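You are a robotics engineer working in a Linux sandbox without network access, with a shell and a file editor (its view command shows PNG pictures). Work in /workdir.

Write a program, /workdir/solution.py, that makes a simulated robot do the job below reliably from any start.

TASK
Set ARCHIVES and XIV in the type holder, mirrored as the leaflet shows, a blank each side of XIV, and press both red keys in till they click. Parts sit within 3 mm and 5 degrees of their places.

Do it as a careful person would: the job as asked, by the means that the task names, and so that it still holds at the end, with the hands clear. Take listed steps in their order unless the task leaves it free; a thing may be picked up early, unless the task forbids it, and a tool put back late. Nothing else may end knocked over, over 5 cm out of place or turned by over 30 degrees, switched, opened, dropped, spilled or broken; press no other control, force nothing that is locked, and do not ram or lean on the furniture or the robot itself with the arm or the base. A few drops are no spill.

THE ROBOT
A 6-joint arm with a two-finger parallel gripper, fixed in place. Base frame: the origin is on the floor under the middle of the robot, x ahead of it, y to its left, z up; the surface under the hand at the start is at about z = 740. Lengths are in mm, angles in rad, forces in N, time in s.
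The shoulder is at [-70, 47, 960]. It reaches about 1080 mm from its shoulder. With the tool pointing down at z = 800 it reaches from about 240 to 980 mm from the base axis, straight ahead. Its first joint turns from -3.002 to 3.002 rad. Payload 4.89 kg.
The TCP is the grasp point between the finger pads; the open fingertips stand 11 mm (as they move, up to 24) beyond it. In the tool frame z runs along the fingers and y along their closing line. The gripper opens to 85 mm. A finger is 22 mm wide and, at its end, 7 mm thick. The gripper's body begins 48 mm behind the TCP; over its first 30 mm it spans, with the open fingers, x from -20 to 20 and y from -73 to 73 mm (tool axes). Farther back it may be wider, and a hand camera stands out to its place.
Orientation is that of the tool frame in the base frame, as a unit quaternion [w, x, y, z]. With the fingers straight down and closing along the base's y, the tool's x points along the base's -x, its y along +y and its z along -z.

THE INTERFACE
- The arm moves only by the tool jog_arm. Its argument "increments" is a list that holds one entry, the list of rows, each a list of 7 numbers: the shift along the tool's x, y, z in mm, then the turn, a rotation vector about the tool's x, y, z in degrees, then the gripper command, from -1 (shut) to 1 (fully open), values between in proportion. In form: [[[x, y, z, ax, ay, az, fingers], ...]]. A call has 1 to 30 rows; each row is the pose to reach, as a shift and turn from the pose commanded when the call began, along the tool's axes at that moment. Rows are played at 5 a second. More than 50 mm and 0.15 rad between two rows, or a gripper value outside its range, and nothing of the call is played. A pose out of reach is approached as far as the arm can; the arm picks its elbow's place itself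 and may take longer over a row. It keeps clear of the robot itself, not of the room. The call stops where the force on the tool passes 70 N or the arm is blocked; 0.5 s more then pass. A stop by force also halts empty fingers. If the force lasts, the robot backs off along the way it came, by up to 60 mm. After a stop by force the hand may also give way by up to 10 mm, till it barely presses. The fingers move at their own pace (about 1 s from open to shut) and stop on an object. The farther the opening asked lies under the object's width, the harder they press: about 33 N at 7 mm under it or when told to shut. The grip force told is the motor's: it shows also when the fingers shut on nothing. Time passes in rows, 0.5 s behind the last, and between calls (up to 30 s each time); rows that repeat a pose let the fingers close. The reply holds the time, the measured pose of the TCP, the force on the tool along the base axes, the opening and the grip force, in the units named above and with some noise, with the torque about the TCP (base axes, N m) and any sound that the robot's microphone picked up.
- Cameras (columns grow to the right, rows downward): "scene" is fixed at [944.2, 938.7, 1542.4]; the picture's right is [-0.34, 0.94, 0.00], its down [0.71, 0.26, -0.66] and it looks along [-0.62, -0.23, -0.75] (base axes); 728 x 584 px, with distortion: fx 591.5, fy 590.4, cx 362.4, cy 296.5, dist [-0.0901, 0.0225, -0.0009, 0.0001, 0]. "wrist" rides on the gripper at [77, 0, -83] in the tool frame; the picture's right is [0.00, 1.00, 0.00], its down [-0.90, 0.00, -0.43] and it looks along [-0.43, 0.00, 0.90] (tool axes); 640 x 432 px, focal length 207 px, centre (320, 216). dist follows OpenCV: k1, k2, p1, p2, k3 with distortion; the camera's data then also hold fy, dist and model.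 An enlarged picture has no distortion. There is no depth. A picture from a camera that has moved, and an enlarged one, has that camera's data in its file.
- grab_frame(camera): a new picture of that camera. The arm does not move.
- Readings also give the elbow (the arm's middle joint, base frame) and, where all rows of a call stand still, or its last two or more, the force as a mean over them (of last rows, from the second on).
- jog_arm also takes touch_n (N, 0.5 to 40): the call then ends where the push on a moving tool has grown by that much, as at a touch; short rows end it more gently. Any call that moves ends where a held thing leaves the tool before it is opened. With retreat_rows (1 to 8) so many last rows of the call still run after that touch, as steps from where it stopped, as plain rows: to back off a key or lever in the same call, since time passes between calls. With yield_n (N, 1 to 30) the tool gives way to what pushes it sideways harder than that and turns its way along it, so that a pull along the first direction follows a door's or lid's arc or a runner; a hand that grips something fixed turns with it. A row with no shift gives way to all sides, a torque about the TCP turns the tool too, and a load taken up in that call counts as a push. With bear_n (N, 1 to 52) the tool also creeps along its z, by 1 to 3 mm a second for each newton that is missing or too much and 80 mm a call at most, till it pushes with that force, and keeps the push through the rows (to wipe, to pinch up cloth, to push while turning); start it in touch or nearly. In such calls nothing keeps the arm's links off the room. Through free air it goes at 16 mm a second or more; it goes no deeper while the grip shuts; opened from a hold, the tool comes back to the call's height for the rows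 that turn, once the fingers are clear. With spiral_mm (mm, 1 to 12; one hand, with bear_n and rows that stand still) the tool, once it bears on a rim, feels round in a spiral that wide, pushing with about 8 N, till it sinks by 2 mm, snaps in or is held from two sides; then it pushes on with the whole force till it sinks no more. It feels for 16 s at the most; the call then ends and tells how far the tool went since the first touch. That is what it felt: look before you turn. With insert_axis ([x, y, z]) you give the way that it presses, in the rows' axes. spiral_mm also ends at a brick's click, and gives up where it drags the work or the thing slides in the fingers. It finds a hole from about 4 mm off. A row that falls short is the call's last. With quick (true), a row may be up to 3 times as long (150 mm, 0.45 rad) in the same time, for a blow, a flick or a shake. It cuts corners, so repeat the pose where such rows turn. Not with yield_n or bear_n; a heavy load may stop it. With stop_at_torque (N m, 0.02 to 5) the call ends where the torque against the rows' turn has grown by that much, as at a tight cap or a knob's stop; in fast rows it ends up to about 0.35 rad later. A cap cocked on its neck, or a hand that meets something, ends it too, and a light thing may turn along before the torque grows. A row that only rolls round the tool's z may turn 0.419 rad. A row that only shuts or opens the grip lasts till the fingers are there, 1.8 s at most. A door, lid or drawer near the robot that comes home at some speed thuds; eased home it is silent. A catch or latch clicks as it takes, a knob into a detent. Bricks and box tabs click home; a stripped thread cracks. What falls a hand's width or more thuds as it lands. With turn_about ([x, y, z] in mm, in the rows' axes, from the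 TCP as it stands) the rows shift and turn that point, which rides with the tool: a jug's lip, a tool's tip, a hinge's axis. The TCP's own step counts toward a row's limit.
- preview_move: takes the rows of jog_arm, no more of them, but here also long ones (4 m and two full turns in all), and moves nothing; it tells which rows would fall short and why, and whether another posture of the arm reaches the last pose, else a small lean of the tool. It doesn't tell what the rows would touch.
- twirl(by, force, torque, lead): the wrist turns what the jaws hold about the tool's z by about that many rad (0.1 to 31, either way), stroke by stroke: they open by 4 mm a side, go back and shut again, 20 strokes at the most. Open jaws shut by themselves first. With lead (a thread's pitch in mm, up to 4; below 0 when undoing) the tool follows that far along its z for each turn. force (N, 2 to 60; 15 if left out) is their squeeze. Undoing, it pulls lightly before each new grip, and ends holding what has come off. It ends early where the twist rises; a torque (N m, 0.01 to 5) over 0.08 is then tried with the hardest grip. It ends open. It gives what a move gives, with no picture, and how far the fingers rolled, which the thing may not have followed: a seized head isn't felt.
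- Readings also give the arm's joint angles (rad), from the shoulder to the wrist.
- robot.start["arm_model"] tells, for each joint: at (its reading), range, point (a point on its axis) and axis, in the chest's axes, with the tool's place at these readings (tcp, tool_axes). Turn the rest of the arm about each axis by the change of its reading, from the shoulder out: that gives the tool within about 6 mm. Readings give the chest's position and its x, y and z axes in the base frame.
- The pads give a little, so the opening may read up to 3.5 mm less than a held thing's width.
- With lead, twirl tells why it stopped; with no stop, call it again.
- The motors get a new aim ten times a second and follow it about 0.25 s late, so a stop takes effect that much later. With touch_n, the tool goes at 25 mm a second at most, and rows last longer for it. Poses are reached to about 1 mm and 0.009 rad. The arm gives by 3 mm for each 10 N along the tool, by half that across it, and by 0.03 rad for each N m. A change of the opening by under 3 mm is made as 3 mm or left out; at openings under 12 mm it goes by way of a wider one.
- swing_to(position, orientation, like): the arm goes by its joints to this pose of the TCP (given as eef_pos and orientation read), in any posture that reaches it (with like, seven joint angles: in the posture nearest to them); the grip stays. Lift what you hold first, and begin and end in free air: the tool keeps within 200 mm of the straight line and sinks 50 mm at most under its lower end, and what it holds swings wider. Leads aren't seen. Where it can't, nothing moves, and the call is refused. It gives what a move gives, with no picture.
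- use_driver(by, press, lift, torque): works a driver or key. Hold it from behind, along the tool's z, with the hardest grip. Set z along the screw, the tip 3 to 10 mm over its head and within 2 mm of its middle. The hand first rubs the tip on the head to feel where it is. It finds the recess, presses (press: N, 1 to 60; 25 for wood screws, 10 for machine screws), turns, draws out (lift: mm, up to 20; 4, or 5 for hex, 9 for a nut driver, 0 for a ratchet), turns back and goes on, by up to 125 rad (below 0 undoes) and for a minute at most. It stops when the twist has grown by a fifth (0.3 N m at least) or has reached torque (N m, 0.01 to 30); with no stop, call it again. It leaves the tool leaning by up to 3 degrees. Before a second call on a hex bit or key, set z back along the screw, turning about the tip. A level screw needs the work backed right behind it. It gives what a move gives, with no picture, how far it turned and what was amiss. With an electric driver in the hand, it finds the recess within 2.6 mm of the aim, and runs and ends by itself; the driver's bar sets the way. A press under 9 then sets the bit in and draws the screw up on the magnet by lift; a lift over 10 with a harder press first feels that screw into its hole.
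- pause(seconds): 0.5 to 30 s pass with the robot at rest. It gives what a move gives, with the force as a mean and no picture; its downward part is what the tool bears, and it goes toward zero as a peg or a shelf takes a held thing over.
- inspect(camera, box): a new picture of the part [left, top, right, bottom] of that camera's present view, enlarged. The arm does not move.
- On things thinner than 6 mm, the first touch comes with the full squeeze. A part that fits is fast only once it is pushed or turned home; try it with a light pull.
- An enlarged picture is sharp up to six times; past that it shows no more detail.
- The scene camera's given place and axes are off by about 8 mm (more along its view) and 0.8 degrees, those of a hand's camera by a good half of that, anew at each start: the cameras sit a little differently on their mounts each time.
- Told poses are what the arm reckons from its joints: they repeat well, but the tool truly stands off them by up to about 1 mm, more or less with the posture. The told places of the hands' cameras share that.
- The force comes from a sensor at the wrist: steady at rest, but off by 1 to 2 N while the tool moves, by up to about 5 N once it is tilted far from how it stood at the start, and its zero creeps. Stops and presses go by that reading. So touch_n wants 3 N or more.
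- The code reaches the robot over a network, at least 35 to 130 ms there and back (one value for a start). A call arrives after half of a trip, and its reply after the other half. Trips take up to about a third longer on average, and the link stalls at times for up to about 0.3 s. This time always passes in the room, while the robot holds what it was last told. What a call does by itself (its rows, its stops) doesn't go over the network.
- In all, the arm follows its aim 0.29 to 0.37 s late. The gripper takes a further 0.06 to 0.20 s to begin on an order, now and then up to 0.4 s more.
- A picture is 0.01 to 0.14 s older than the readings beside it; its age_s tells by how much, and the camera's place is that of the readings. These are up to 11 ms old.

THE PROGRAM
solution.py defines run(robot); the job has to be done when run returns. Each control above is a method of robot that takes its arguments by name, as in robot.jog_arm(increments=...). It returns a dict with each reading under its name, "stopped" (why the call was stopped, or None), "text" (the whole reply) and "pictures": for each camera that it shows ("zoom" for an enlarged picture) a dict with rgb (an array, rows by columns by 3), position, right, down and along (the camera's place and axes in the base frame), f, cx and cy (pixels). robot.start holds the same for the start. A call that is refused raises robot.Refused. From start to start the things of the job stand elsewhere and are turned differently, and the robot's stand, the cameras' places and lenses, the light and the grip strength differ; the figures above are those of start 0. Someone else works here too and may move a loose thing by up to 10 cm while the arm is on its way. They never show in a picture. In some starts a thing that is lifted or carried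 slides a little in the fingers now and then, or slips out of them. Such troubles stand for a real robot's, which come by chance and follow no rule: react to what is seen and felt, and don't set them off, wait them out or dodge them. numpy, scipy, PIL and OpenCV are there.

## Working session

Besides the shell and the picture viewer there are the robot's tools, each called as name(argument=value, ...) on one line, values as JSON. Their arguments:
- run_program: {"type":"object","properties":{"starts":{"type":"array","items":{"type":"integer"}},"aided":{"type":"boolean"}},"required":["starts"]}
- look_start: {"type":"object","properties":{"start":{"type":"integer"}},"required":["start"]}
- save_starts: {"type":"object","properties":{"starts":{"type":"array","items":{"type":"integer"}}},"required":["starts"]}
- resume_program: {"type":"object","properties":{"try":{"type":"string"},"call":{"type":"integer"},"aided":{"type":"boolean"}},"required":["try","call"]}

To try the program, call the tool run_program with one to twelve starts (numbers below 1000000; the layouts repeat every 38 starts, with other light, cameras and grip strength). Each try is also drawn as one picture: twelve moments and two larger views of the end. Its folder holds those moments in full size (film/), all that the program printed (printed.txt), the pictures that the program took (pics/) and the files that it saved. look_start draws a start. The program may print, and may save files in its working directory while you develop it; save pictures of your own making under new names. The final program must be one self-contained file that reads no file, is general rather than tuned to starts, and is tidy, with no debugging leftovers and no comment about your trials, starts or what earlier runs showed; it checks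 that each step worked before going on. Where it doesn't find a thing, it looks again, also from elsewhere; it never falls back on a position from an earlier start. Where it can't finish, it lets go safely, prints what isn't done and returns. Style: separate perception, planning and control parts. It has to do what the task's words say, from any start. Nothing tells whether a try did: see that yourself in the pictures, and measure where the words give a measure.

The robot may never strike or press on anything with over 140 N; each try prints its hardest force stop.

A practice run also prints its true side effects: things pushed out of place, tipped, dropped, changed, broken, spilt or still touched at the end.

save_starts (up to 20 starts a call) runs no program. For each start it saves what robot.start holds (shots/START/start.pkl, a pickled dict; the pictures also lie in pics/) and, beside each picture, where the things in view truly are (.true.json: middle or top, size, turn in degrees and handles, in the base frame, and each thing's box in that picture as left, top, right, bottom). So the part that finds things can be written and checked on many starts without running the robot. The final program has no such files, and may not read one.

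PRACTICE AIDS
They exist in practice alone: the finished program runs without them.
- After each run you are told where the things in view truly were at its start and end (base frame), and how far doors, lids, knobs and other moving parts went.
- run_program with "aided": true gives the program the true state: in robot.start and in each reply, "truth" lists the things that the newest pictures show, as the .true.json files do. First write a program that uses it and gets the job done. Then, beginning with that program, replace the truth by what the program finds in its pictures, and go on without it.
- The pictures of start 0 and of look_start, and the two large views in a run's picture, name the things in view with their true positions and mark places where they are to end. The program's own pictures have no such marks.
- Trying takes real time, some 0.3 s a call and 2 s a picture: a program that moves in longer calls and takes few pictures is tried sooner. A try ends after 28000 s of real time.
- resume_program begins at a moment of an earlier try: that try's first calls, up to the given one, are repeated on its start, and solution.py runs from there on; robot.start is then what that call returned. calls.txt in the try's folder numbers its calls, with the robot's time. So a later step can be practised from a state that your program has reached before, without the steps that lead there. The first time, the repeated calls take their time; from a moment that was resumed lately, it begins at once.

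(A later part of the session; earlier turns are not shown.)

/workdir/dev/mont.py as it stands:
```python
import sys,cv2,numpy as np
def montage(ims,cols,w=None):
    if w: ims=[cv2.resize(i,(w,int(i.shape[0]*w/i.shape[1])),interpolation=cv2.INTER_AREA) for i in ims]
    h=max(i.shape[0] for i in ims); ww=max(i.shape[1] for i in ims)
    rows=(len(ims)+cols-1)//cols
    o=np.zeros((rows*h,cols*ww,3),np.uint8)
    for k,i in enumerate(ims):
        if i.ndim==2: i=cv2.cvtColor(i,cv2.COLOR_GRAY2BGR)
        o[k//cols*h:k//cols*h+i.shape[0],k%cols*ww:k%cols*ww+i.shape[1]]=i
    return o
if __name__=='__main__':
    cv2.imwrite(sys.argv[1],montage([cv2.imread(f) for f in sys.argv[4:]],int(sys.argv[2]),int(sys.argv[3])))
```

```bash
cd /workdir && cat dev/src/e_arm.py dev/src/f_grasp.py
```

```text
# =================================================================================================
# Planning: the bench, the arm and the room between them
# =================================================================================================

class Trouble(Exception):
    """A step did not work out."""


@dataclass
class Bench:
    """What is known to stand on the table."""
    holder: np.ndarray = None
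    leaflet: np.ndarray = None
    trays: list = field(default_factory=list)
    clutter: list = field(default_factory=list)
    parts: list = field(default_factory=list)
    seated: dict = field(default_factory=dict)

    def loose(self):
        return [part for part in self.parts if part not in self.seated.values()]

    def move_holder(self, pose):
        for part in self.seated.values():
            part.pose = pose @ inverse(self.holder) @ part.pose
        self.holder = pose

    def missing(self):
        """The kinds of the job's parts that are not known to be anywhere."""
        wanted = Counter(itertools.chain(*LINES))
        return list((wanted - Counter(part.kind for part in self.parts)).elements())

    def floor_at(self, point):
        """The height at which a loose part rests here."""
        if in_rectangle(apply(inverse(self.holder), point), *HOLDER_SIZE[:2] / 2):
            return TABLE_Z + HOLDER_SIZE[2]
        for tray in self.trays:
            if in_rectangle(apply(inverse(tray), point), *TRAY_SIZE[:2] / 2):
                return TABLE_Z + TRAY_FLOOR
        return TABLE_Z

    def tall_boxes(self):
        return self.clutter + ([] if self.leaflet is None else leaflet_boxes(self.leaflet))

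    def part_boxes(self, without=None):
        return [part.box() for part in self.parts if part is not without]

    def obstacles(self, without=None):
        boxes = [box.grown(2) for box in self.tall_boxes()] + self.part_boxes(without)
        return boxes + holder_boxes(self.holder) + sum(map(tray_boxes, self.trays), [])


AMPLE_ROOM = 15.0


def clearance(centres, radii, boxes, floor=TABLE_Z, enough=AMPLE_ROOM):
    """The least room, up to `enough`, that each row of spheres has from the floor and the boxes."""
    least = np.minimum((centres[..., 2] - radii - floor).min(axis=-1), enough)
    low = centres.min(axis=0) - (radii + enough)[:, None]
    high = centres.max(axis=0) + (radii + enough)[:, None]
    for box in boxes:
        extent = abs(box.pose[:3, :3]) @ box.half
        near = ((box.pose[:3, 3] + extent > low) & (box.pose[:3, 3] - extent < high)).all(axis=1)
        if near.any():
            least = np.minimum(least, (box.distance(centres[:, near]) - radii[near]).min(axis=-1))
    return least


@lru_cache(256)
def finger_spheres(narrow, wide):
    """Spheres (x, y, z, radius) in the tool frame round fingers that move between two gaps."""
    tip, edge, outer = fingertip_z(narrow), PAD_WIDTH / 2, wide / 2 + PAD_THICKNESS
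    outline = ([(x, tip) for x in np.linspace(-edge, edge, 5)]
               + [(x, tip - back) for x in (-edge, edge) for back in (4, 8, 12, 16, 21)])
    one = [(x, y, z, 1.0) for x, z in outline for y in np.linspace(narrow / 2, outer, 3)]
    for x in (-1, 1):
        one += [(5 * x, outer, tip - 22, 8), (5 * x, outer + 3, tip - 34, 11),
                (8 * x, outer + 10, tip - 50, 16)]
    return np.concatenate([one, np.multiply(one, (1, -1, 1, 1))])


# The gripper's links and body, its plug and the camera on its bracket.
HAND_SPHERES = np.array([(0, 42, -50, 25), (0, -42, -50, 25), (0, 48, -68, 28), (0, -48, -68, 28),
                         (0, 0, -68, 26), (0, 0, -105, 43), (0, 0, -145, 45), (-48, 0, -110, 26),
                         (55, 0, -112, 20), (84, 0, -97, 30)], float)


def placed(poses, spheres):
    """Centres and radii of spheres that ride with each of some poses."""
    return spheres[..., :3] @ poses[:, :3, :3].swapaxes(1, 2) + poses[:, None, :3, 3], spheres[..., 3]


class Kinematics:
    """The arm with its elbow up. Joints: base, shoulder, elbow, wrist pitch, yaw and roll."""
    UPPER_ARM, FOREARM, SIDESTEP, WRIST, HAND = 425.0, 392.0, 134.0, 100.0, 242.0
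    LOW = np.array([-2.9, -1.5, 0.35, -1.0, 0.45, -2.93])
    HIGH = np.array([2.9, 1.85, 2.6, 4.6, 2.7, 2.93])

    def __init__(self, base):
        self.base = np.array(base, float)

    @staticmethod
    def _plane(turn):
        """The level axes along and across the plane in which the arm bends."""
        cos, sin = np.cos(turn), np.sin(turn)
        return np.stack([cos, sin, 0 * cos], axis=-1), np.stack([-sin, cos, 0 * cos], axis=-1)

    def joints(self, tools):
        """Joint angles for a stack of tool poses, and whether they lie well inside the ranges."""
        x, z = tools[:, :3, 0], tools[:, :3, 2]
        centre = tools[:, :3, 3] - self.HAND * z - self.base
        radius = np.maximum(np.hypot(centre[:, 0], centre[:, 1]), self.SIDESTEP)
        turn = np.arctan2(centre[:, 1], centre[:, 0]) - np.arcsin(self.SIDESTEP / radius)
        out, side = self._plane(turn)
        link = unit(np.cross(z, side))
        wrist = centre - self.WRIST * link
        far, high = dot(wrist, out), wrist[:, 2]
        cos = np.clip((far ** 2 + high ** 2 - self.UPPER_ARM ** 2 - self.FOREARM ** 2)
                      / (2 * self.UPPER_ARM * self.FOREARM), -1, 1)
        elbow = np.arccos(cos)
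        shoulder = np.arctan2(far, high) - np.arctan2(self.FOREARM * np.sin(elbow),
                                                      self.UPPER_ARM + self.FOREARM * cos)
        joints = np.stack([turn, shoulder, elbow,
                           shoulder + elbow + np.arctan2(link[:, 2], dot(link, out)),
                           np.arccos(np.clip(dot(z, side), -1, 1)),
                           np.arctan2(-dot(x, np.cross(z, link)), -dot(x, link))], axis=-1)
        return joints, ((joints > self.LOW) & (joints < self.HIGH)).all(axis=-1)

    def _chain(self, joints):
        out, side = self._plane(joints[:, 0])
        _, shoulder, bend, pitch, yaw, roll = joints.T[..., None]
        elbow = self.base + self.UPPER_ARM * (np.sin(shoulder) * out + np.cos(shoulder) * UP)
        wrist = elbow + self.FOREARM * (np.sin(shoulder + bend) * out + np.cos(shoulder + bend) * UP)
        link = np.cos(pitch - shoulder - bend) * out + np.sin(pitch - shoulder - bend) * UP
        z = np.cos(yaw) * side + np.sin(yaw) * np.cross(side, link)
        x = -np.cos(roll) * link - np.sin(roll) * np.cross(z, link)
        return side, elbow, wrist, wrist + self.SIDESTEP * side + self.WRIST * link, link, x, z

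    def tools(self, joints):
        """Tool poses for a stack of joint angles."""
        *_, centre, _, x, z = self._chain(joints)
        tools = np.tile(np.eye(4), (len(joints), 1, 1))
        tools[:, :3] = np.stack([x, np.cross(z, x), z, centre + self.HAND * z], axis=-1)
        return tools

    def spheres(self, joints):
        """Centres and radii of spheres round the arm's links, for a stack of joint angles."""
        side, elbow, wrist, centre, link, _, z = self._chain(joints)
        links = [((self.base + elbow) / 2 + 138 * side, elbow + 138 * side, 50, 10),
                 (elbow + 147 * side, elbow + 27 * side, 56, 6),
                 (elbow + 7 * side, wrist + 7 * side, 39, 20),
                 (wrist - 13 * side, wrist + 127 * side, 41, 8),
                 (centre - 110 * link, centre + 10 * link, 41, 7),
                 (centre - 20 * z, centre + 80 * z, 41, 5)]
        centres = [start + share * (end - start) for start, end, _, count in links
                   for share in np.linspace(0, 1, count)]
        return np.stack(centres, axis=1), np.repeat(*np.array([row[2:] for row in links]).T)

    def room(self, joints, boxes):
        """The clearance of the arm and the hand's body."""
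        return np.minimum(clearance(*self.spheres(joints), boxes),
                          clearance(*placed(self.tools(joints), HAND_SPHERES), boxes))


# =================================================================================================
# Planning: ways and looks
# =================================================================================================

ROW_SHIFT, ROW_TURN = 42.0, 0.13
CRUISE_FLOOR = TABLE_Z + 44.0


def plan_way(arm, start, tool, boxes, riders):
    """Tool poses, a row apart, from some joint angles to a pose; `riders` are spheres on the tool.

    The joints move evenly, in an arc as high as is needed, and the hand rolls early or late.
    """
    end = arm.joints(tool[None])[0][0]
    share = np.linspace(0, 1, 81)
    arc = np.sin(np.pi * share) ** 0.6
    best_room, best = -np.inf, None
    for lift, roll in itertools.product((0, .03, .06, .1, .16, .24, .35), (1, 0.4, 2.5)):
        joints = start + np.outer(share, end - start) + np.outer(arc, [0, -lift, 0, -lift, 0, 0])
        joints[:, 5] = start[5] + (end[5] - start[5]) * (1 - (1 - share) ** (1 / roll) if roll < 1
                                                         else share ** roll)
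        room = np.minimum(arm.room(joints, boxes),
                          clearance(*placed(arm.tools(joints), riders), boxes, CRUISE_FLOOR))
        spare = (room - np.minimum(np.interp(share, (0, 1), room[[0, -1]]) - 2, 5)).min()
        if spare > best_room:
            best_room, best = spare, joints
        if spare >= 0:
            break
    if best_room < -6:
        raise Trouble("there is no free way for the arm")
    tools = arm.tools(best)
    turns = Rotation.from_matrix(tools[:-1, :3, :3].swapaxes(1, 2) @ tools[1:, :3, :3]).magnitude()
    shifts = np.linalg.norm(np.diff(tools[:, :3, 3], axis=0), axis=1)
    rows = np.r_[0, np.cumsum(np.maximum(shifts / ROW_SHIFT, turns / ROW_TURN) + 1e-6)]
    marks = np.linspace(0, rows[-1], int(np.ceil(rows[-1])) + 1)[1:]
    return arm.tools(np.column_stack([np.interp(marks, rows, joint) for joint in best.T]))


def tilted(azimuth, tilt):
    """The rotation that tips the vertical towards a compass direction."""
    return rotation_by(tilt * np.array([-np.sin(azimuth), np.cos(azimuth), 0]))


def plan_look(arm, start, bench, target, distance, slant=np.eye(3), heading=None):
    """The tool pose from which the hand's camera best sees a point, clear of the fingers.

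    The camera is wanted along the z axis of `slant`, and on the side `heading` of the hand.
    """
    past_fingers = rotation_by([np.pi, 0, 0]) @ rotation_by([0, np.radians(8), 0])
    leans = [(0, 0)] + list(itertools.product(np.radians(np.arange(0, 360, 45)),
                                              np.radians([10, 20, 30, 42])))
    tools, costs = [], []
    for (azimuth, tilt), yaw in itertools.product(leans, np.radians(np.arange(0, 360, 30))):
        sight = slant @ tilted(azimuth, tilt)
        rotation = sight @ rotation_by(yaw * UP) @ past_fingers
        tools.append(pose_of(target + distance * sight[:, 2] - rotation @ CAMERA_PLACE, rotation))
        costs.append(8 * tilt + (0 if heading is None else -4 * np.cos(yaw - heading)))
    tools = np.array(tools)
    joints, usable = arm.joints(tools)
    boxes = bench.obstacles()
    usable &= arm.room(joints, boxes) > 8
    usable &= clearance(*placed(tools, finger_spheres(FULL_GAP, FULL_GAP)), boxes, CRUISE_FLOOR) > 4
    for box in bench.tall_boxes():
        usable &= ~box.hides(target, apply_each(tools, CAMERA_PLACE))
    if not usable.any():
        raise Trouble("the camera cannot be brought there")
    costs = np.where(usable, costs + 0.5 * abs(joints - start).max(axis=1), np.inf)
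    return tools[costs.argmin()]


def apply_each(poses, point):
    return poses[:, :3, :3] @ point + poses[:, :3, 3]


# =================================================================================================
# Planning: grasps and regrasps
# =================================================================================================

APPROACH_PLAY = 7.0
HOVER = 42.0
SLIDE_IN = 3.0
REGRASP_COST, SKEW_COST, TILT_COST = 5.0, 3.0, 2.5
MOST_LEAN_CAMERA_UP, MOST_LEAN_CAMERA_DOWN, MOST_LEAN_TO_SET = np.radians([56, 36, 46])
MOST_TILT_IN_CHANNEL = np.radians(2.5)
POINTING_DOWN = rotation_by([np.pi, 0, 0])


@dataclass
class Grasps:
    """Tool poses in a part's frame, with the width gripped and a cost for a poor hold."""
    tools: np.ndarray
    widths: np.ndarray
    costs: np.ndarray

    def some(self, index):
        return Grasps(self.tools[index], self.widths[index], self.costs[index])


def body_cells(kind, step):
    """Points that fill a part's body."""
    axes = [np.arange(step / 2 - half, half, step) for half in SIZE[kind] / 2]
    cells = np.stack(np.meshgrid(*axes), axis=-1).reshape(-1, 3)
    return cells[spatial.Delaunay(body_corners(kind)).find_simplex(cells) >= 0]


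@lru_cache(None)
def square_grasps(kind):
    """Grasps across each axis of a part, from all round, at the depths that its supports allow."""
    half, cells = SIZE[kind] / 2, body_cells(kind, 1.0)
    leans = [0, 10, 20, 28, 35, 45, 55, 62, 70, 80]
    rows = []
    for axis, angle in itertools.product(range(3), np.add.outer([0, 90, 180, 270], leans).ravel()):
        if axis == 2 and kind in GLYPHS:
            continue
        y, width = np.eye(3)[axis], SIZE[kind][axis]
        z = rotation_by(np.radians(angle) * y) @ np.roll(y, 1)
        x = np.cross(y, z)
        face = cells[cells[:, axis] > half[axis] - 1.5]
        across, along = face @ x, face @ z
        stops = [(i, spare) for i in range(3) if abs(z[i]) > 0.5 for spare in (2.5, 7.0)]
        stops += [(2, CHANNEL_DEPTH + 2)] if z[2] < -0.5 else []
        sides = np.outer((-1, 1), (1.5, 3, 5, 7, 9, 11, 13, 15)).ravel()
        for (i, spare), side in itertools.product(stops, (0, *sides)):
            lean = x[i] * np.sign(z[i])
            depth = (half[i] - spare - side * lean - PAD_WIDTH / 2 * abs(lean)) / abs(z[i])
            under = (abs(across - side) < PAD_WIDTH / 2) & (along < depth)
            under &= along > depth - PAD_LENGTH
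            if under.sum() < 45 or along.min() < depth - PAD_LENGTH - 12:
                continue
            cost = 150 / under.sum() + (abs(across[under].mean()) + abs(side)) / 12
            position = side * x + (depth - fingertip_z(width)) * z
            rows += [(pose_of(position, np.column_stack([way * x, way * y, z])), width, cost)
                     for way in (-1, 1)]
    return Grasps(*map(np.array, zip(*rows)))


def skew_grasps(part):
    """Grasps that meet a part askew; they serve to fetch it from where no square one has room."""
    cells, size = body_cells(part.kind, 2.5), SIZE[part.kind]
    rows = []
    for yaw, lean, skew in itertools.product(np.radians(np.arange(0, 360, 8)),
                                             np.radians(np.arange(-32, 56, 8)),
                                             np.radians([-14, -7, 0, 7, 14])):
        rotation = rotation_by(yaw * UP) @ POINTING_DOWN @ rotation_by([0, -lean, 0])
        rotation = rotation @ rotation_by([skew, 0, 0])
        local = part.pose[:3, :3].T @ rotation
        miss, width = np.arccos(min(abs(local[:, 1]).max(), 1)), np.ceil(abs(local[:, 1]) @ size)
        if miss > np.radians(28):
            continue
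        x, y, z = (cells @ local).T
        drop = abs(rotation[2, :2]) @ (PAD_WIDTH / 2, (width + APPROACH_PLAY) / 2 + PAD_THICKNESS)
        for spare, side in itertools.product((2.0, 7.0), (-6, 0, 6)):
            depth = half_height(part.kind, part.pose) - spare - drop + side * rotation[2, 0]
            depth /= -rotation[2, 2]
            under = (abs(x - side) < PAD_WIDTH / 2) & (z < depth)
            hold = min(under[y < y.min() / 2].mean(), under[y > y.max() / 2].mean())
            if hold > 0.2:
                rows.append((pose_of(local @ (side, 0, depth - fingertip_z(width)), local), width,
                             SKEW_COST + 0.6 / hold + 4 * miss))
    return Grasps(*map(np.array, zip(*rows)))


def backed_off(tools, distance=HOVER):
    return tools @ pose_of((0, 0, -distance))


def posture_costs(arm, tools, boxes):
    """The cost of working at each tool pose and of coming to it; infinite where there is no room."""
    stages = [arm.joints(stage) for stage in (tools, backed_off(tools), shifted(tools, HOVER * UP))]
    index = np.flatnonzero(np.all([usable for _, usable in stages], axis=0))
    costs = np.full(len(tools), np.inf)
    if len(index):
        room = np.min([arm.room(joints[index], boxes) for joints, _ in stages], axis=0)
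        stretch = np.maximum(0.6 - stages[0][0][index, 2], 0)
        costs[index] = np.where(room > 0, 8 * (1 - room / AMPLE_ROOM) ** 2 + 3 * stretch, np.inf)
    return costs


def grasp_costs(arm, grasps, pose, boxes, setting=False):
    """The cost of each grasp with the part at a pose; infinite where the grasp is not possible."""
    tools = pose @ grasps.tools
    lean = np.arctan2(tools[:, 2, 0], -tools[:, 2, 2])
    possible = (abs(tools[:, 2, 1]) < 0.3) & (lean > -MOST_LEAN_CAMERA_DOWN)
    possible &= lean < (MOST_LEAN_TO_SET if setting else MOST_LEAN_CAMERA_UP)
    possible[possible] = arm.joints(tools[possible])[1]
    fingers = np.zeros(len(tools))
    for width in np.unique(grasps.widths[possible]):
        same = possible & (grasps.widths == width)
        spheres = finger_spheres(width, width + APPROACH_PLAY)
        fingers[same] = clearance(*placed(tools[same], spheres), boxes, enough=2.0)
    costs = (np.where(lean > 0, 6, 20) if setting else 2) * lean ** 2 + (2 - fingers) / 2
    costs[fingers <= 0] = np.inf
    costs[fingers > 0] += posture_costs(arm, tools[fingers > 0], boxes)
    return costs


def work_spots(arm, bench, part, count=6):
    """Roomy places among the trays and the holder where a part can be put down and taken anew."""
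    corners = np.concatenate([box.corners() for tray in bench.trays for box in tray_boxes(tray)]
                             + [box.corners() for box in holder_boxes(bench.holder)])
    cells = (grid(500, 500, 15) + (*bench.holder[:2, 3], TABLE_Z + 8)).reshape(-1, 3)
    cells = cells[spatial.Delaunay(corners[:, :2]).find_simplex(cells[:, :2]) >= 0]
    things = bench.tall_boxes() + bench.part_boxes(part) + holder_boxes(bench.holder)
    room = np.min([box.distance(cells) for box in things], axis=0)
    for rim in (box for tray in bench.trays for box in tray_boxes(tray)[1:]):
        room[rim.distance(cells) < SIZE[part.kind].max() / 2 + 16] = 0
    merit = np.minimum(room, 90) - 0.4 * np.maximum(np.hypot(*(cells - arm.base)[:, :2].T) - 780, 0)
    merit[room < SIZE[part.kind].max() / 2 + 20] = -np.inf
    spots = []
    while len(spots) < count and np.isfinite(merit.max()):
        spots.append(cells[merit.argmax()])
        merit[np.linalg.norm(cells - spots[-1], axis=1) < 60] = -np.inf
    return spots


@dataclass
class Transfer:
    """One pick and put: the tool in the part's frame, the width gripped, and where the part goes."""
    part: Part
    grasp: np.ndarray
    width: float
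    target: np.ndarray
    cost: float
    final: bool
    square: bool


def final_poses(arm, grasps, kind, place, boxes):
    """Poses in which a part may enter its place, and the cost of each grasp at each of them."""
    poses, table = [], []
    for turn, tilt in itertools.product((0, np.pi) if kind in SAME_BOTH_WAYS else (0,), (0, -1, 1)):
        rotation = rotation_by([tilt * MOST_TILT_IN_CHANNEL, 0, 0]) @ rotation_by(turn * UP)
        home, entry = (place @ pose_of((-short, 0, 0.5 * abs(tilt)), rotation)
                       for short in (0, 0 if kind == "key" else SLIDE_IN))
        poses.append(home)
        table.append(np.maximum(*(grasp_costs(arm, grasps, pose, boxes, setting=True)
                                  for pose in (home, entry))) + TILT_COST * abs(tilt))
    return poses, table


def plan_transfer(arm, bench, part, place):
    """The first transfer of the cheapest way to bring a part to its place, or None.

    Where no one grasp suits both ends, the way leads over work spots, where the part is regrasped.
    """
    grasps, boxes = square_grasps(part.kind), bench.obstacles(without=part)
    here = grasp_costs(arm, grasps, part.pose, boxes)
    targets, table = final_poses(arm, grasps, part.kind, place, boxes)
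    goals = len(targets)
    if np.isinf(table).all():
        return None
    skew = None
    if here.min() > SKEW_COST + 2:
        skew = skew_grasps(part)
        skew.costs += grasp_costs(arm, skew, part.pose, boxes)
        skew = skew.some(np.argsort(skew.costs)[:40])

    def cheapest(choice, totals, square):
        target, grasp = np.unravel_index(totals.argmin(), totals.shape)
        return Transfer(part, choice.tools[grasp], choice.widths[grasp], targets[target],
                        totals.min(), target < goals, square)

    # Work spots are tried with the part upright or as it lies; only then on its other faces.
    faces = resting_rotations()
    first = {0, int(np.argmax([face[2] @ part.pose[2, :3] for face in faces]))}
    floor_cost = (here + grasps.costs).min() + np.min(table)
    for chosen, good_enough in ((set(), floor_cost + REGRASP_COST + 1), (first, np.inf),
                                (set(range(len(faces))) - first, np.inf)):
        for spot in work_spots(arm, bench, part) if chosen else ():
            for face, yaw in itertools.product(sorted(chosen), np.radians(np.arange(0, 360, 30))):
                rotation = rotation_by(yaw * UP) @ faces[face]
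                targets.append(resting_pose(part.kind, rotation, spot, bench.floor_at(spot)))
                table.append(grasp_costs(arm, grasps, targets[-1], boxes))
        costs = np.array(table)
        to_go = np.r_[np.zeros(goals), np.full(len(targets) - goals, np.inf)]
        for _ in range(3):
            onward = (costs + to_go[:, None]).min(axis=0)
            to_go[goals:] = (costs[goals:] + grasps.costs + onward).min(axis=1) + REGRASP_COST
        plans = [cheapest(grasps, here + grasps.costs + costs + to_go[:, None], True)]
        if skew and chosen:
            there = np.full((len(targets), len(skew.costs)), np.inf)
            there[goals:] = [grasp_costs(arm, skew, target, boxes) for target in targets[goals:]]
            plans.append(cheapest(skew, skew.costs + there + to_go[:, None], False))
        best = min(plans, key=lambda plan: plan.cost)
        if best.cost < good_enough and (chosen or not skew):
            return best
    return None


def plan_press(arm, start, bench, key):
    """The tool pose in which the shut fingers rest with their lowest edge on a key's top."""
    top = apply(key.pose, SIZE["key"][2] / 2 * UP)
    tools, costs = [], []
    for yaw, lean in itertools.product(np.radians(np.arange(0, 360, 15)),
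                                       np.radians([0, 8, -8, 16, -16, 24, -24, 32, -32])):
        rotation = rotation_by(yaw * UP) @ POINTING_DOWN @ rotation_by([0, -lean, 0])
        edge = (-np.sign(rotation[2, 0].round(3)) * PAD_WIDTH / 2, 0, fingertip_z(0))
        tools.append(pose_of(top - rotation @ edge, rotation))
        costs.append(6 * abs(lean))
    tools = np.array(tools)
    costs += posture_costs(arm, tools, bench.obstacles())
    costs += 0.1 * abs(arm.joints(tools)[0] - start).max(axis=1)
    if np.isinf(costs.min()):
        raise Trouble("the key is out of reach")
    return tools[costs.argmin()]
```

```bash
cd /workdir && cat dev/src/g_control.py dev/src/h_survey.py dev/src/i_job.py
```

```text
# =================================================================================================
# Control
# =================================================================================================

class Hand:
    """Moves the arm and the fingers, and takes the pictures."""

    def __init__(self, robot):
        self.robot, self.reading = robot, robot.start
        self.arm = Kinematics(np.add(robot.start["chest position"],
                                     robot.start["arm_model"]["point"][0]))
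        self.told_mount = pose_of(CAMERA_PLACE, rotation_by([0, -CAMERA_PITCH, 0])
                                  @ rotation_by(np.pi / 2 * UP))
        self.mount = self.told_mount
        self.frame = View(robot.start["pictures"]["wrist"])
        self.gap_asked = FULL_GAP
        self.load = np.empty((0, 4))

    @property
    def tool(self):
        turn = Rotation.from_quat(np.roll(self.reading["orientation"], -1))
        return pose_of(self.reading["eef_pos"], turn.as_matrix())

    @property
    def joints(self):
        return np.delete(self.reading["joint angles"], 2)

    @property
    def gap(self):
        return self.reading["finger_gap"]

    def play(self, poses, hold=0, **guards):
        """Go through poses that lie a row apart; tells whether nothing stopped the arm."""
        for first in range(0, len(poses), 22):
            steps = inverse(self.tool) @ np.array(poses[first:first + 22])
            turns = Rotation.from_matrix(steps[:, :3, :3]).as_rotvec(degrees=True)
            rows = [[*row, 2 * self.gap_asked / FULL_GAP - 1]
                    for row in np.hstack([steps[:, :3, 3], turns]).tolist()]
            rows += rows[-1:] * hold if first + 22 >= len(poses) else []
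            self.reading = self.robot.jog_arm(increments=[rows], **guards)
            if self.reading["stopped"]:
                return False
        return True

    def line(self, pose, step=ROW_SHIFT, hold=0, **guards):
        """Go straight to a pose, `step` mm a row; tells whether nothing stopped the arm."""
        start = self.tool
        turn = Rotation.from_matrix(pose[:3, :3] @ start[:3, :3].T).as_rotvec()
        twist = np.r_[pose[:3, 3] - start[:3, 3], turn]
        count = int(max(np.linalg.norm(twist[:3]) / step, np.linalg.norm(turn) / ROW_TURN)) + 1
        return self.play([nudged(start, twist * (i + 1) / count) for i in range(count)],
                         hold, **guards)

    def travel(self, pose, boxes, hold=1):
        """Go to a pose through free air."""
        riders = np.vstack([finger_spheres(self.gap, max(self.gap, self.gap_asked)), self.load])
        arrived = self.play(plan_way(self.arm, self.joints, pose, boxes, riders), hold)
        if arrived and offset(self.tool, pose)[0] > 3:
            arrived = offset(self.tool, pose)[0] < 40 and self.line(pose, hold=hold)
        if not arrived or offset(self.tool, pose)[0] > 8:
            raise Trouble("the arm did not get through")

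    def set_gap(self, gap):
        self.gap_asked = float(np.clip(gap, 0, FULL_GAP))
        self.play([self.tool])

    def hold_part(self, kind, grasp):
        """Note the part that rides with the tool, for the planning of ways."""
        self.load = np.column_stack([apply(inverse(grasp), body_corners(kind)),
                                     np.ones(len(body_corners(kind)))])

    def scene_view(self):
        return View(self.robot.grab_frame(camera="scene")["pictures"]["scene"])

    def view(self, points=None):
        """A picture from the hand's camera, enlarged to what holds the points."""
        if points is None:
            picture = self.robot.grab_frame(camera="wrist")["pictures"]["wrist"]
        else:
            self.frame.camera, size = self.tool @ self.mount, self.frame.size
            pixels = np.clip(self.frame.project(points), 0, size)
            low, high = pixels.min(axis=0), pixels.max(axis=0)
            extent = size * max(((high - low) / size).max(), 1 / 6)
            corner = np.clip((low + high - extent) / 2, 0, size - extent)
            box = np.round(np.r_[corner, corner + extent]).astype(int).tolist()
            picture = self.robot.inspect(camera="wrist", box=box)["pictures"]["zoom"]
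        view = View(picture)
        view.tool = pose_of(self.reading["eef_pos"], (view.camera @ inverse(self.told_mount))[:3, :3])
        view.camera, view.hand = view.tool @ self.mount, hand_boxes(view.tool, self.gap)
        return view


LOOK_ROUND_Z, SCAN_DISTANCE, CLOSE_DISTANCE = 1110.0, 260.0, 165.0


def cube_corners(point, half):
    return Box(pose_of(point), np.full(3, float(half))).corners()


class Survey:
    """Takes the hand's camera round the table and keeps the bench up to date."""

    def __init__(self, hand):
        self.hand, self.bench = hand, Bench()

    def look(self, target, distance, slant=np.eye(3), heading=None):
        hand = self.hand
        pose = plan_look(hand.arm, hand.joints, self.bench, target, distance, slant, heading)
        hand.travel(pose, self.bench.obstacles(), hold=2)

    def look_round(self, point):
        """Wide views to three sides, from high over a point."""
        hand, base = self.hand, self.hand.arm.base * (1, 1, 0)
        out = point * (1, 1, 0) - base
        above = base + unit(out) * np.clip(np.linalg.norm(out) - 60, 400, 750) + LOOK_ROUND_Z * UP
        joints = hand.arm.joints(pose_of(above, rotation_by([np.pi, 0, 0]))[None])[0]
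        views = []
        for joints[0, 5] in (0.1, 1.4, 2.6):
            hand.travel(hand.arm.tools(joints)[0], [])
            views.append(hand.view())
        return views

    def find_bench(self):
        """Find the holder, calibrate the camera on it, and find what stands round it."""
        hand, bench = self.hand, self.bench
        scene = hand.scene_view()
        guesses = [scene.middle_at(TABLE_Z), hand.tool[:3, 3]]
        seen = find_holder([scene], guesses[0], 600)
        hand.line(shifted(hand.tool, max(LOOK_ROUND_Z - hand.tool[2, 3], 0) * UP))
        for guess in ([] if seen is None else [seen[:3, 3]]) + guesses:
            views = self.look_round(guess)
            bench.holder = find_holder(views, guess, 400)
            if bench.holder is not None:
                break
        else:
            raise Trouble("the holder is not to be seen")
        if np.linalg.norm((bench.holder[:3, 3] - guess)[:2]) > 120:
            views = self.look_round(bench.holder[:3, 3])
        self.find_furniture(views)
        self.calibrate(views)
        self.find_furniture(views)

    def find_furniture(self, views):
        bench, middle = self.bench, self.bench.holder[:3, 3]
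        bench.leaflet = (find_leaflet(views, middle, 450) if bench.leaflet is None
                         else find_leaflet(views, bench.leaflet[:3, 3], 20))
        bench.clutter = find_hampers(views, middle, 760, [])
        bench.trays = find_trays(views, middle, 520, bench.tall_boxes() + holder_boxes(bench.holder))

    def calibrate(self, views):
        hand, bench = self.hand, self.bench
        close, outward = [], hand.joints[0]
        for index, roll in enumerate((2.3, 1.15, 0, -1.15, -2.3)):
            heading = outward + np.pi - roll
            aside = rotation_by(heading * UP) @ (0, (0, 70, 0, -70, 0)[index], 0)
            try:
                self.look(bench.holder[:3, 3] + aside, (CLOSE_DISTANCE, 220)[index % 2],
                          heading=heading)
            except Trouble:
                continue
            close.append(hand.view(Box(bench.holder, HOLDER_SIZE / 2 + 15).corners()))
        hand.mount, bench.holder, miss = calibrate_mount(hand.mount, bench.holder, close + views)
        if miss > 0.6:
            raise Trouble("the views of the holder do not agree")

    def scan(self, point, thorough=False):
        """Look down on the table round a point and bring the loose parts there up to date."""
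        hand, bench = self.hand, self.bench
        point = np.array([*point[:2], TABLE_Z + 20])
        self.look(point, SCAN_DISTANCE)
        frame = level_pose(point, yaw_of(hand.tool))
        views = [hand.view(apply(frame, grid(105, 115, 105).reshape(-1, 3) + (x, y, 0)))
                 for x, y in itertools.product((-80, 80), (-90, 90))]
        fixed = bench.tall_boxes() + [part.box().grown(2) for part in bench.seated.values()]
        for part in bench.loose():
            showing = [view for view in views if view.shows(part.box().corners(), fixed).all()]
            if showing and not self.confirm(part, showing):
                bench.parts.remove(part)
        letters = [letter for view in views for letter in find_letters(view, bench.floor_at, fixed)]
        for letter in sorted(letters, key=lambda part: -part.evidence):
            self.add(letter)
        for material in ("red", "brass", "steel"):
            if not self.kinds_missing(material):
                continue
            known = fixed + [box.grown(2) for box in bench.part_boxes()]
            known += holder_boxes(bench.holder) if material == "steel" else []
            patches = [patch for view in views
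                       for patch in find_patches(view, material, bench.floor_at, known)]
            visited = [part.position for part in bench.parts]
            for strength, middle in sorted(patches, key=lambda patch: -patch[0])[:5]:
                fresh = all(np.linalg.norm((middle - other)[:2]) > 16 for other in visited)
                if fresh and strength > (0.3 if thorough else 0.5) and self.kinds_missing(material):
                    visited.append(middle)
                    self.examine(middle, self.kinds_missing(material))

    def kinds_missing(self, material):
        """What an unknown part of a material may be; brass may also be a spare letter."""
        kinds = {kind for kind in self.bench.missing() if material_of(kind) == material}
        if kinds and material == "brass":
            kinds |= set(GLYPHS) - set(itertools.chain(*LINES)) - {p.kind for p in self.bench.parts}
        return sorted(kinds)

    def add(self, part):
        if all(np.linalg.norm((part.position - other.position)[:2]) > 10 for other in self.bench.parts):
            self.bench.parts.append(part)

    def confirm(self, part, views):
        """Whether a part is still about where it was; its pose is taken anew."""
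        found = find_again(part, views, self.bench.part_boxes(part) + self.bench.tall_boxes())
        if found:
            part.pose = found.pose
        return found is not None

    def examine(self, point, kinds):
        """Look at an unknown part from several sides, till it is clear what it is and how it lies."""
        bench, views, part = self.bench, [], None
        inward = np.arctan2(*(self.hand.arm.base - point)[1::-1])
        for azimuth in inward + np.array([-1.0, 1.0, 2.5, -2.5]):
            try:
                self.look(point, CLOSE_DISTANCE, tilted(azimuth, 0.55))
            except Trouble:
                continue
            views.append(self.hand.view(cube_corners(point, 38)))
            if len(views) < 2:
                continue
            part, lead = identify(kinds, views, point, bench.floor_at(point), bench.part_boxes())
            if lead > 12 and part.share > 0.6:
                break
        if part and convincing(part, views, bench.part_boxes()):
            self.add(part)

    def search(self, kind, near=None):
        """Scan one place after another till no part of a kind is missing."""
        places = ([] if near is None else [near]) + [tray[:3, 3] for tray in self.bench.trays]
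        places.append(self.bench.holder[:3, 3])
        for thorough, place in itertools.product((False, True), places):
            try:
                self.scan(place, thorough)
            except Trouble:
                continue
            if kind not in self.bench.missing():
                return


# =================================================================================================
# The job
# =================================================================================================

SLIDE_IN = 3.0


class Lost(Trouble):
    """A part is not where it was thought to be."""


class Typesetter:
    """Brings the parts into the holder one by one, and checks each step."""

    def __init__(self, hand):
        self.hand, self.survey = hand, Survey(hand)
        self.bench = self.survey.bench

    def prepare(self):
        self.survey.find_bench()
        for tray in self.bench.trays:
            self.survey.scan(tray[:3, 3])

    def set_part(self, slot):
        """Bring a part of the right kind to a place, given as its line and its number there."""
        kind, last_seen = LINES[slot[0]][slot[1]], None
        for _ in range(10):
            transfer = self.choose(kind, slot, last_seen)
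            try:
                transfer = self.pick(transfer, slot)
                if transfer.final:
                    self.insert(transfer, slot)
                    return
                self.put_down(transfer)
            except Trouble:
                last_seen = self.hand.tool[:3, 3]
                self.let_go()
                self.survey.scan(last_seen)
        raise Trouble(f"the {kind} could not be set")

    def place_of(self, slot):
        return self.bench.holder @ place_in_line(*slot)

    def choose(self, kind, slot, last_seen):
        for _ in range(2):
            plans = [plan_transfer(self.hand.arm, self.bench, part, self.place_of(slot))
                     for part in self.bench.loose() if part.kind == kind]
            if any(plans):
                return min(filter(None, plans), key=lambda plan: plan.cost)
            self.survey.search(kind, last_seen)
        raise Trouble(f"no {kind} is found within reach")

    def pick(self, transfer, slot):
        """Grip the part and lift it; gives the transfer, planned anew if the part lay otherwise."""
        hand, bench, part = self.hand, self.bench, transfer.part
        for _ in range(3):
            planned = part.pose
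            hand.gap_asked = transfer.width + APPROACH_PLAY
            hand.travel(backed_off(part.pose @ transfer.grasp), bench.obstacles(), hold=2)
            if not self.survey.confirm(part, [hand.view(cube_corners(part.position, 32))]):
                bench.parts.remove(part)
                raise Trouble("the part is no longer there")
            distance, angle = offset(planned, part.pose)
            if distance < 5 and angle < 0.1:
                break
            transfer = plan_transfer(hand.arm, bench, part, self.place_of(slot))
            if transfer is None:
                raise Trouble("the part cannot be gripped as it lies")
        grip = part.pose @ transfer.grasp
        hand.line(backed_off(grip, 30))
        hand.line(grip, step=5, hold=1, touch_n=4)
        if offset(hand.tool, grip)[0] > 2.5:
            raise Trouble("the fingers met something")
        hand.set_gap(0)
        if abs(hand.gap - transfer.width) > 2.5:
            raise Trouble("the fingers did not get the part")
        bench.parts.remove(part)
        # The pads turn the part square and draw it to their middle.
        shift = inverse(hand.tool) @ grip
        transfer.grasp = transfer.grasp @ pose_of(-shift[:3, 3] * (1, 0, 1))
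        hand.hold_part(part.kind, transfer.grasp)
        if not hand.line(shifted(hand.tool, HOVER * UP), step=15):
            raise Trouble("the part did not come up")
        return transfer

    def sight_held_part(self, transfer, view):
        """Take the part's pose between the fingers anew."""
        kind = transfer.part.kind
        found = find_in_hand(kind, view.tool @ inverse(transfer.grasp), view, self.bench.part_boxes())
        if found is None or abs(self.hand.gap - transfer.width) > 2.5:
            raise Trouble("the part is not in the hand as it was")
        transfer.grasp = inverse(found.pose) @ view.tool
        self.hand.hold_part(kind, transfer.grasp)

    def sight_holder(self, view, blockers):
        bench = self.bench
        pose, share = fit_pose(holder_edges(), bench.holder, [view], LEVEL, WIDE_REACH,
                               bench.part_boxes() + blockers)
        if share < 0.4:
            raise Trouble("the holder is not where it was")
        bench.move_holder(pose)

    def put_down(self, transfer):
        hand, bench, part = self.hand, self.bench, transfer.part
        hand.travel(shifted(transfer.target @ transfer.grasp, HOVER * UP), bench.obstacles(), hold=2)
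        self.sight_held_part(transfer, hand.view(cube_corners(hand.tool[:3, 3], 35)))
        down = transfer.target @ transfer.grasp
        hand.line(shifted(down, 25 * UP))
        hand.line(shifted(down, -0.5 * UP), step=4, hold=1, touch_n=4)
        if hand.tool[2, 3] - down[2, 3] > 3:
            raise Trouble("the part met something on its way down")
        part.pose = shifted(transfer.target, (hand.tool[:3, 3] - down[:3, 3]) * (1, 1, 0))
        bench.parts.append(part)
        self.let_go()

    def insert(self, transfer, slot):
        """Lower the part into its channel a little short of its place, and slide it home."""
        hand, bench, part = self.hand, self.bench, transfer.part
        place = inverse(self.place_of(slot)) @ transfer.target
        place = place_in_line(*slot) @ place
        short = 0.0 if part.kind == "key" else SLIDE_IN

        def tool_at(x, y, z):
            return bench.holder @ shifted(place, (x, y, z)) @ transfer.grasp

        def sight():
            held = hand.tool @ inverse(transfer.grasp)
            view = hand.view(cube_corners(held[:3, 3] - 10 * UP, 45))
            self.sight_held_part(transfer, view)
            held = view.tool @ inverse(transfer.grasp)
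            self.sight_holder(view, [Box(held, SIZE[part.kind] / 2 + 1)])

        hand.travel(tool_at(-short, 0, HOVER), bench.obstacles(), hold=2)
        sight()
        for aside in (0, 0, 0.7, -0.7, 1.4, -1.4):
            hand.line(tool_at(-short, aside, CHANNEL_DEPTH + 6), step=5, hold=2, touch_n=5)
            sight()
            hand.line(tool_at(-short, aside, CHANNEL_DEPTH + 2), step=2, hold=1)
            hand.line(tool_at(-short, aside, 0), step=3, hold=1, touch_n=6)
            if hand.tool[2, 3] - tool_at(0, 0, 0)[2, 3] < 3:
                break
        else:
            raise Trouble("the part does not go into the channel")
        if short:
            hand.line(tool_at(0.5, 0, 0.3), step=1.5, hold=1)
        part.pose = bench.holder @ place
        bench.parts.append(part)
        self.let_go()
        view = hand.view(cube_corners(part.position, 45))
        self.sight_holder(view, [])
        found = find_again(Part(part.kind, bench.holder @ place), [view], bench.part_boxes(part)
                           + holder_boxes(bench.holder)[1:])
        if found is None:
            raise Trouble("the part is not seen in its place")
        part.pose = found.pose
        bench.seated[slot] = part

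    def let_go(self):
        """Open the fingers a little and draw the hand back."""
        hand = self.hand
        if hand.gap_asked < hand.gap - 1:
            hand.set_gap(hand.gap + APPROACH_PLAY)
        hand.load = hand.load[:0]
        hand.line(backed_off(hand.tool), step=15, hold=1)

    def press_key(self, slot):
        hand, bench = self.hand, self.bench
        key = bench.seated[slot]
        top = self.place_of(slot) @ pose_of((-3, 0, SIZE["key"][2] / 2 + fingertip_z(0)))
        options = np.array([top @ level_pose((0, 0, 0), turn) @ pose_of(rotation=rotation_by([np.pi, 0, 0]))
                            for turn in (0, np.pi)])
        joints, usable = hand.arm.joints(options)
        tool = options[np.where(usable, abs(joints[:, 5] - hand.joints[5]), np.inf).argmin()]
        hand.gap_asked = 0
        hand.travel(shifted(tool, 30 * UP), bench.obstacles(), hold=4)
        hand.line(shifted(tool, -3 * UP), step=3, touch_n=4)
        for _ in range(10):
            hand.line(shifted(hand.tool, -3 * UP), step=1, hold=2)
            if hand.reading["force"][2] > 50:
                break
        hand.line(shifted(tool, HOVER * UP), step=15)


def run(robot):
    setter = Typesetter(Hand(robot))
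    slots = [(line, index) for line, kinds in enumerate(LINES) for index in range(len(kinds))]
    keys = [slot for slot in slots if LINES[slot[0]][slot[1]] == "key"]
    setter.prepare()
    for slot in [slot for slot in slots if slot not in keys] + keys:
        setter.set_part(slot)
    for slot in keys:
        setter.press_key(slot)
```

```bash
cd /workdir && cat dev/x_trace.py dev/x_probe.py dev/util.py dev/t_plan.py; ls runs/013_start4 runs/013_start39 runs/012_start1; cat runs/013_start4/printed.txt | head -120
```

```text
# ---- development only ----
import pickle, traceback, time as _time
np.set_printoptions(suppress=True, precision=2, linewidth=200)
class Logged:
    def __init__(self, robot):
        self._r, self.start, self.Refused, self.log, self.tag = robot, robot.start, robot.Refused, [], ''
        self.last = robot.start; self.n = 0; self.truth = None
    def __getattr__(self, name):
        def call(**kw):
            r = getattr(self._r, name)(**kw); self.n += 1
            if 'eef_pos' in r: self.last = r
            if r.get('truth'): self.truth = r['truth']
            for cam, p in (r.get('pictures') or {}).items():
                p = dict(p); p['rgb'] = cv2.imencode('.png', np.asarray(p['rgb']))[1]
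                self.log.append(dict(tag=self.tag, n=self.n, cam=cam, pic=p, truth=r.get('truth'), read={k: v for k, v in self.last.items() if k not in ('pictures', 'arm_model', 'truth')}))
                print(f'      #{self.n} pic {len(self.log) - 1}')
            if name == 'jog_arm':
                extra = [l for l in r['text'].splitlines() if not any(l.startswith(k) for k in ('time_s', 'eef_pos', 'orientation', 'force', 'wrist_torque', 'finger_gap', 'grasp_force', 'joint angles', 'elbow', 'chest', 'mean force'))]
                print(f"      #{self.n} t={r['time_s']:.0f} rows={len(kw['increments'][0])} {({k: v for k, v in kw.items() if k != 'increments'}) or ''} pos={r['eef_pos']} F={r['force']} gap={r['finger_gap']} {r['stopped'] or ''} {' | '.join(extra)[:300]}")
            return r
        return call
def _fmt(x):
    if isinstance(x, Part): return f"{x.kind}@{x.position.round(1)} yaw {np.degrees(yaw_of(x.pose)):.1f} up {x.pose[2,:3].round(2)} sh {x.share:.2f} ev {x.evidence:.0f}"
    if isinstance(x, Transfer):
        lean = lambda T: round(np.degrees(np.arctan2(T[2, 0], -T[2, 2])))
        return f"T[{_fmt(x.part)} w{x.width} lean {lean(x.part.pose @ x.grasp)}>{lean(x.target @ x.grasp)} to {x.target[:3,3].round()} final {x.final} c{x.cost:.1f}]"
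    if isinstance(x, View): return 'view'
    if isinstance(x, np.ndarray): return str(x[:3, 3].round(1)) if x.shape == (4, 4) else str(x.round(1))
    if isinstance(x, (list, tuple)): return '(' + ','.join(map(_fmt, x[:6])) + ')' if not (x and isinstance(x[0], Box)) else 'boxes'
    if isinstance(x, float): return f'{x:.2f}'
    return str(x)[:40] if isinstance(x, (str, int, bool, type(None))) else ''
_state = {}
def _trace(owner, name, after=None, before=True):
    f = owner[name] if isinstance(owner, dict) else getattr(owner, name)
    def g(*a, **k):
        if before: print(f"{name}({', '.join(filter(None, map(_fmt, a)))})"); _state['robot'].tag = name
        try: r = f(*a, **k)
        except Trouble as e:
            print(f'!! {name}: {e}'); raise
        if after: print(f'   {name} ->', after(r, *a))
        return r
    if isinstance(owner, dict): owner[name] = g
    else: setattr(owner, name, g)
def _rel(pose, ref):
    d = inverse(ref) @ pose
    return f"d={d[:3,3].round(2)} r={np.degrees(Rotation.from_matrix(d[:3,:3]).as_rotvec()).round(1)}"
for _n in ('set_part', 'pick', 'insert', 'put_down', 'press_key'): _trace(Typesetter, _n)
_trace(Survey, 'search'); _trace(Survey, 'examine')
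_trace(Survey, 'scan', lambda r, s, *a: ' '.join(p.kind for p in s.bench.loose()) + ' missing ' + str(s.bench.missing()))
_trace(Survey, 'find_bench', lambda r, s: f"mount {_rel(s.hand.mount, s.hand.told_mount)} holder {_fmt(s.bench.holder)} {np.degrees(yaw_of(s.bench.holder)):.1f} leaflet {_fmt(s.bench.leaflet)} trays {_fmt(s.bench.trays)} clutter {len(s.bench.clutter)}")
_trace(globals(), 'identify', lambda r, *a: _fmt(r), False)
_trace(globals(), 'find_again', lambda r, p, *a: f'{p.kind} None' if r is None else f'{p.kind} {_rel(r.pose, p.pose)} sh {r.share:.2f}', False)
_trace(globals(), 'find_in_hand', lambda r, k, pose, *a: None if r is None else f'{_rel(r.pose, pose)} sh {r.share:.2f}', False)
_mh = Bench.move_holder
def _move_holder(self, pose): print('   holder', _rel(pose, self.holder)); _mh(self, pose)
Bench.move_holder = _move_holder
_line = Hand.line
def _l(self, pose, *a, **k):
    r = _line(self, pose, *a, **k); print('         err(tool)', _rel(self.tool, pose)); return r
Hand.line = _l
_init = Typesetter.__init__
def _i(self, hand): _init(self, hand); _state['setter'] = self
Typesetter.__init__ = _i
_run = run
def run(robot):
    robot = _state['robot'] = Logged(robot); t0 = _time.process_time()
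    try: _run(robot)
    except Exception: traceback.print_exc(file=__import__('sys').stdout)
    finally:
        s = _state['setter']; b = s.bench
        print('CPU', round(_time.process_time() - t0), 'calls', robot.n, 'pics', len(robot.log))
        pickle.dump(dict(log=robot.log, mount=s.hand.mount, base=s.hand.arm.base, bench=(b.holder, b.leaflet, b.trays, [(c.pose, c.half) for c in b.clutter]), parts=[(p.kind, p.pose) for p in b.parts]), open('log.pkl', 'wb'))

def run(robot):
    np.set_printoptions(suppress=True, precision=2, linewidth=200)
    hand = Hand(robot); sv = Survey(hand); sv.find_bench(); b = sv.bench; arm = hand.arm
    print('leaflet', b.leaflet[:3, 3], np.degrees(yaw_of(b.leaflet)), list(hand.reading.keys()))
    sheet = leaflet_boxes(b.leaflet)[0]
    def gap(q):
        c, r = arm.spheres(q[None]); d = sheet.distance(c[0]) - r; k = d.argmin()
        return d[k], k, apply(inverse(sheet_pose(b.leaflet)), c[0, k])
    # postures with the hand high, so that only the arm can touch
    rng = np.random.default_rng(0); wanted = {}
    for _ in range(6000):
        q = np.array([rng.uniform(0.3, 1.7), 1.0, rng.uniform(0.45, 1.3), rng.uniform(2.3, 3.3), 1.57, 0.5])
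        while gap(q)[0] > 0 and q[1] < 1.7: q[1] += 0.02; q[3] += 0.02
        d, k, p = gap(q); T = arm.tools(q[None])[0]
        if q[1] >= 1.7 or T[2, 3] < 830 or d < -10 or arm.room(q[None], b.clutter)[0] < 12: continue
        name = ('upper' if k < 9 else 'elbow-left' if k <= 11 else 'elbow' if k < 16 else 'fore' if k < 35 else 'wrist1' if k < 44 else 'wrist2') + (' corner' if abs(p[0]) > 225 else '')
        wanted.setdefault(name, q)
    for name, q in wanted.items():
        down = np.array([0, 1, 0, 1, 0, 0]); q = q.copy()
        while gap(q)[0] < 8: q -= 0.002 * down
        try: hand.travel(arm.tools(q[None])[0], b.obstacles())
        except Trouble as e: print(name, e); continue
        for i in range(22):
            d0 = gap(q)[0]
            while gap(q)[0] > d0 - 1.0 and q[1] < 1.8: q += 0.0003 * down
            hand.line(arm.tools(q[None])[0], hold=1)
            text = hand.reading['text']; d, k, p = gap(np.array(hand.joints))
            if 'leant' in text or hand.reading['stopped']:
                print(name, 'CONTACT at model %.1f (aim %.1f, by tool %.1f)' % (d, gap(q)[0], gap(arm.joints(hand.tool[None])[0][0])[0]), k, p, [l for l in text.splitlines() if 'leant' in l or 'block' in l]); break
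        else: print(name, 'no contact down to %.1f' % d, k, p)
        while gap(q)[0] < 15: q -= 0.002 * down
        hand.line(arm.tools(q[None])[0], step=10, hold=1)
import sys,pickle,json,os,time; sys.path.insert(0,'/workdir/dev')
from lib import *
from mont import montage
np.set_printoptions(suppress=True,precision=2,linewidth=180)
TOLD=pose_of(CAMERA_PLACE, rotation_by([0, -CAMERA_PITCH, 0]) @ rotation_by(np.pi / 2 * UP))
def load(run): return pickle.load(open(f'/workdir/runs/{run}/log.pkl','rb'))
def wview(e,mount=TOLD):
    p=dict(e['pic'])
    if np.asarray(p['rgb']).ndim<3: p['rgb']=cv2.imdecode(p['rgb'],1)
    v=View(p); v.rgb=p['rgb']
    if e.get('cam')=='scene': return v
    v.tool=pose_of(e['read']['eef_pos'],(v.camera@inverse(TOLD))[:3,:3]); v.camera=v.tool@mount; v.hand=hand_boxes(v.tool,e['read']['finger_gap']); return v
def bench_of(D):
    H,Lf,Tr,Hm=D['bench']; return Bench(H,Lf,Tr,[Box(*b) for b in Hm])
def truth(s): return json.load(open(f'/workdir/shots/{s%38}/pics/000_scene.true.json'))['things']
def draw(v,pts,col=(0,255,0),im=None,k=1):
    im=cv2.resize(np.ascontiguousarray(v.rgb[...,::-1]),None,fx=k,fy=k,interpolation=cv2.INTER_CUBIC) if im is None else im
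    for p in (v.project(pts)+.5)*k-.5:
        if abs(p).max()<1e4: cv2.circle(im,tuple(np.round(p).astype(int).tolist()),0 if k==1 else 1,col,-1)
    return im
def wire(box,n=40):
    c=box.corners(); return np.concatenate([np.linspace(c[i],c[j],n) for i in range(8) for j in range(i) if bin(i^j).count('1')==1])
from util import *
B=pickle.load(open('bench_all.pkl','rb')); arm=Kinematics([60,0,960])
def true_parts(s):
    P=[]
    for t in truth(s):
        n=t['name']
        if 'holder' in n: H=level_pose((*t['centre'][:2],758),np.radians(t['yaw'])); continue
        kind=n.split()[1].upper() if 'letter' in n else 'blank' if 'blank' in n else 'key' if 'key' in n else None
        if kind is None: continue
        R=rotation_by(np.radians(t['yaw'])*UP)@(rotation_by([0,-np.pi/2,0]) if t['tilt']>45 else np.eye(3))
        P.append(Part(kind,resting_pose(kind,R,t['centre'],t['foot_top_z'][0])))
    return H,P
def lean(T): return round(np.degrees(np.arctan2(T[2,0],-T[2,2])))
if __name__=='__main__':
  for s in map(int,sys.argv[1:]):
    H,P=true_parts(s); _,Lf,Tr,Hm,_=B[s]
    if s not in (1,4,12,16,18,22,23,24):
        t=max(Tr,key=lambda t:abs(apply(inverse(Lf),t[:3,3])[0]-100)); t=min(Tr,key=lambda t:apply(inverse(Lf),t[:3,3])[0]); F=t if t[:3,0]@Lf[:3,0]<0 else t@level_pose((0,0,0),np.pi)
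        Hm=[(b.pose,b.half) for b in (box_between(F,(168,-115,0),(340,115,90)),box_between(F,(200,-100,90),(340,100,130)))]
    bench=Bench(H,Lf,Tr,[Box(*b) for b in Hm],P); loose=list(P); out=[]; t0=time.time()
    for line,i in [(0,i) for i in range(8)]+[(1,i) for i in range(5)]+[(0,8),(1,5)]:
        kind=LINES[line][i]; place=H@place_in_line(line,i); txt=kind
        for _ in range(4):
            plans=[p for q in loose if q.kind==kind and (p:=plan_transfer(arm,bench,q,place))]
            if not plans: txt+=' FAIL'; q=[q for q in loose if q.kind==kind][0]; q.pose=place; loose.remove(q); break
            p=min(plans,key=lambda p:p.cost); room=lambda T: arm.room(arm.joints(T[None])[0],bench.tall_boxes())[0]; r=min(room(p.part.pose@p.grasp),room(p.target@p.grasp)); txt+=' (%s%d>%d%s)'%('' if p.square else 'SKEW ',lean(p.part.pose@p.grasp),lean(p.target@p.grasp),' r%.0f'%r if r<12 else '')
            p.part.pose=p.target
            if p.final and abs(p.target[2,2])<.9999: txt+='T'
            if p.final: p.part.pose=place; loose.remove(p.part); break
        out.append(txt if txt.count('(')>1 else txt.replace(' (0>0)',''))
    print(s,'%.0fs'%(time.time()-t0),'; '.join(out))
runs/012_start1:
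calls.txt
film
film.png
log.pkl
pics
printed.txt
solution.py

runs/013_start39:
calls.txt
film
film.png
pics
printed.txt
solution.py

runs/013_start4:
calls.txt
film
film.png
pics
printed.txt
solution.py
leaflet [345.89 566.84 740.  ] 179.0428766833966 ['stopped', 'text', 'time_s', 'eef_pos', 'orientation', 'force', 'mean force', 'wrist_torque', 'finger_gap', 'grasp_force', 'joint angles', 'elbow', "joints allow a turn about the tool's z of", 'chest position', 'chest axes', 'truth', 'pictures']
fore CONTACT at model 7.4 (aim 7.9, by tool 7.4) 30 [-201.89  336.02   38.38] ['the forearm leant on something, up to 4 N']
fore corner CONTACT at model 6.6 (aim 7.4, by tool 7.0) 18 [236.71 321.89  35.  ] ['the forearm leant on something, up to 53 N']
elbow-left CONTACT at model 5.6 (aim 7.0, by tool 6.7) 11 [207.09 363.51  30.6 ] ['the upper arm leant on something, up to 48 N']
elbow CONTACT at model -4.8 (aim -4.5, by tool -4.9) 15 [205.13 359.75  11.93] ['the forearm leant on something, up to 10 N']
wrist2 corner the arm did not get through
elbow corner the arm did not get through
wrist1 corner no contact down to -14.3 41 [-228.33  240.68   19.42]
wrist2 no contact down to -14.7 44 [-221.86  154.17   23.46]
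```

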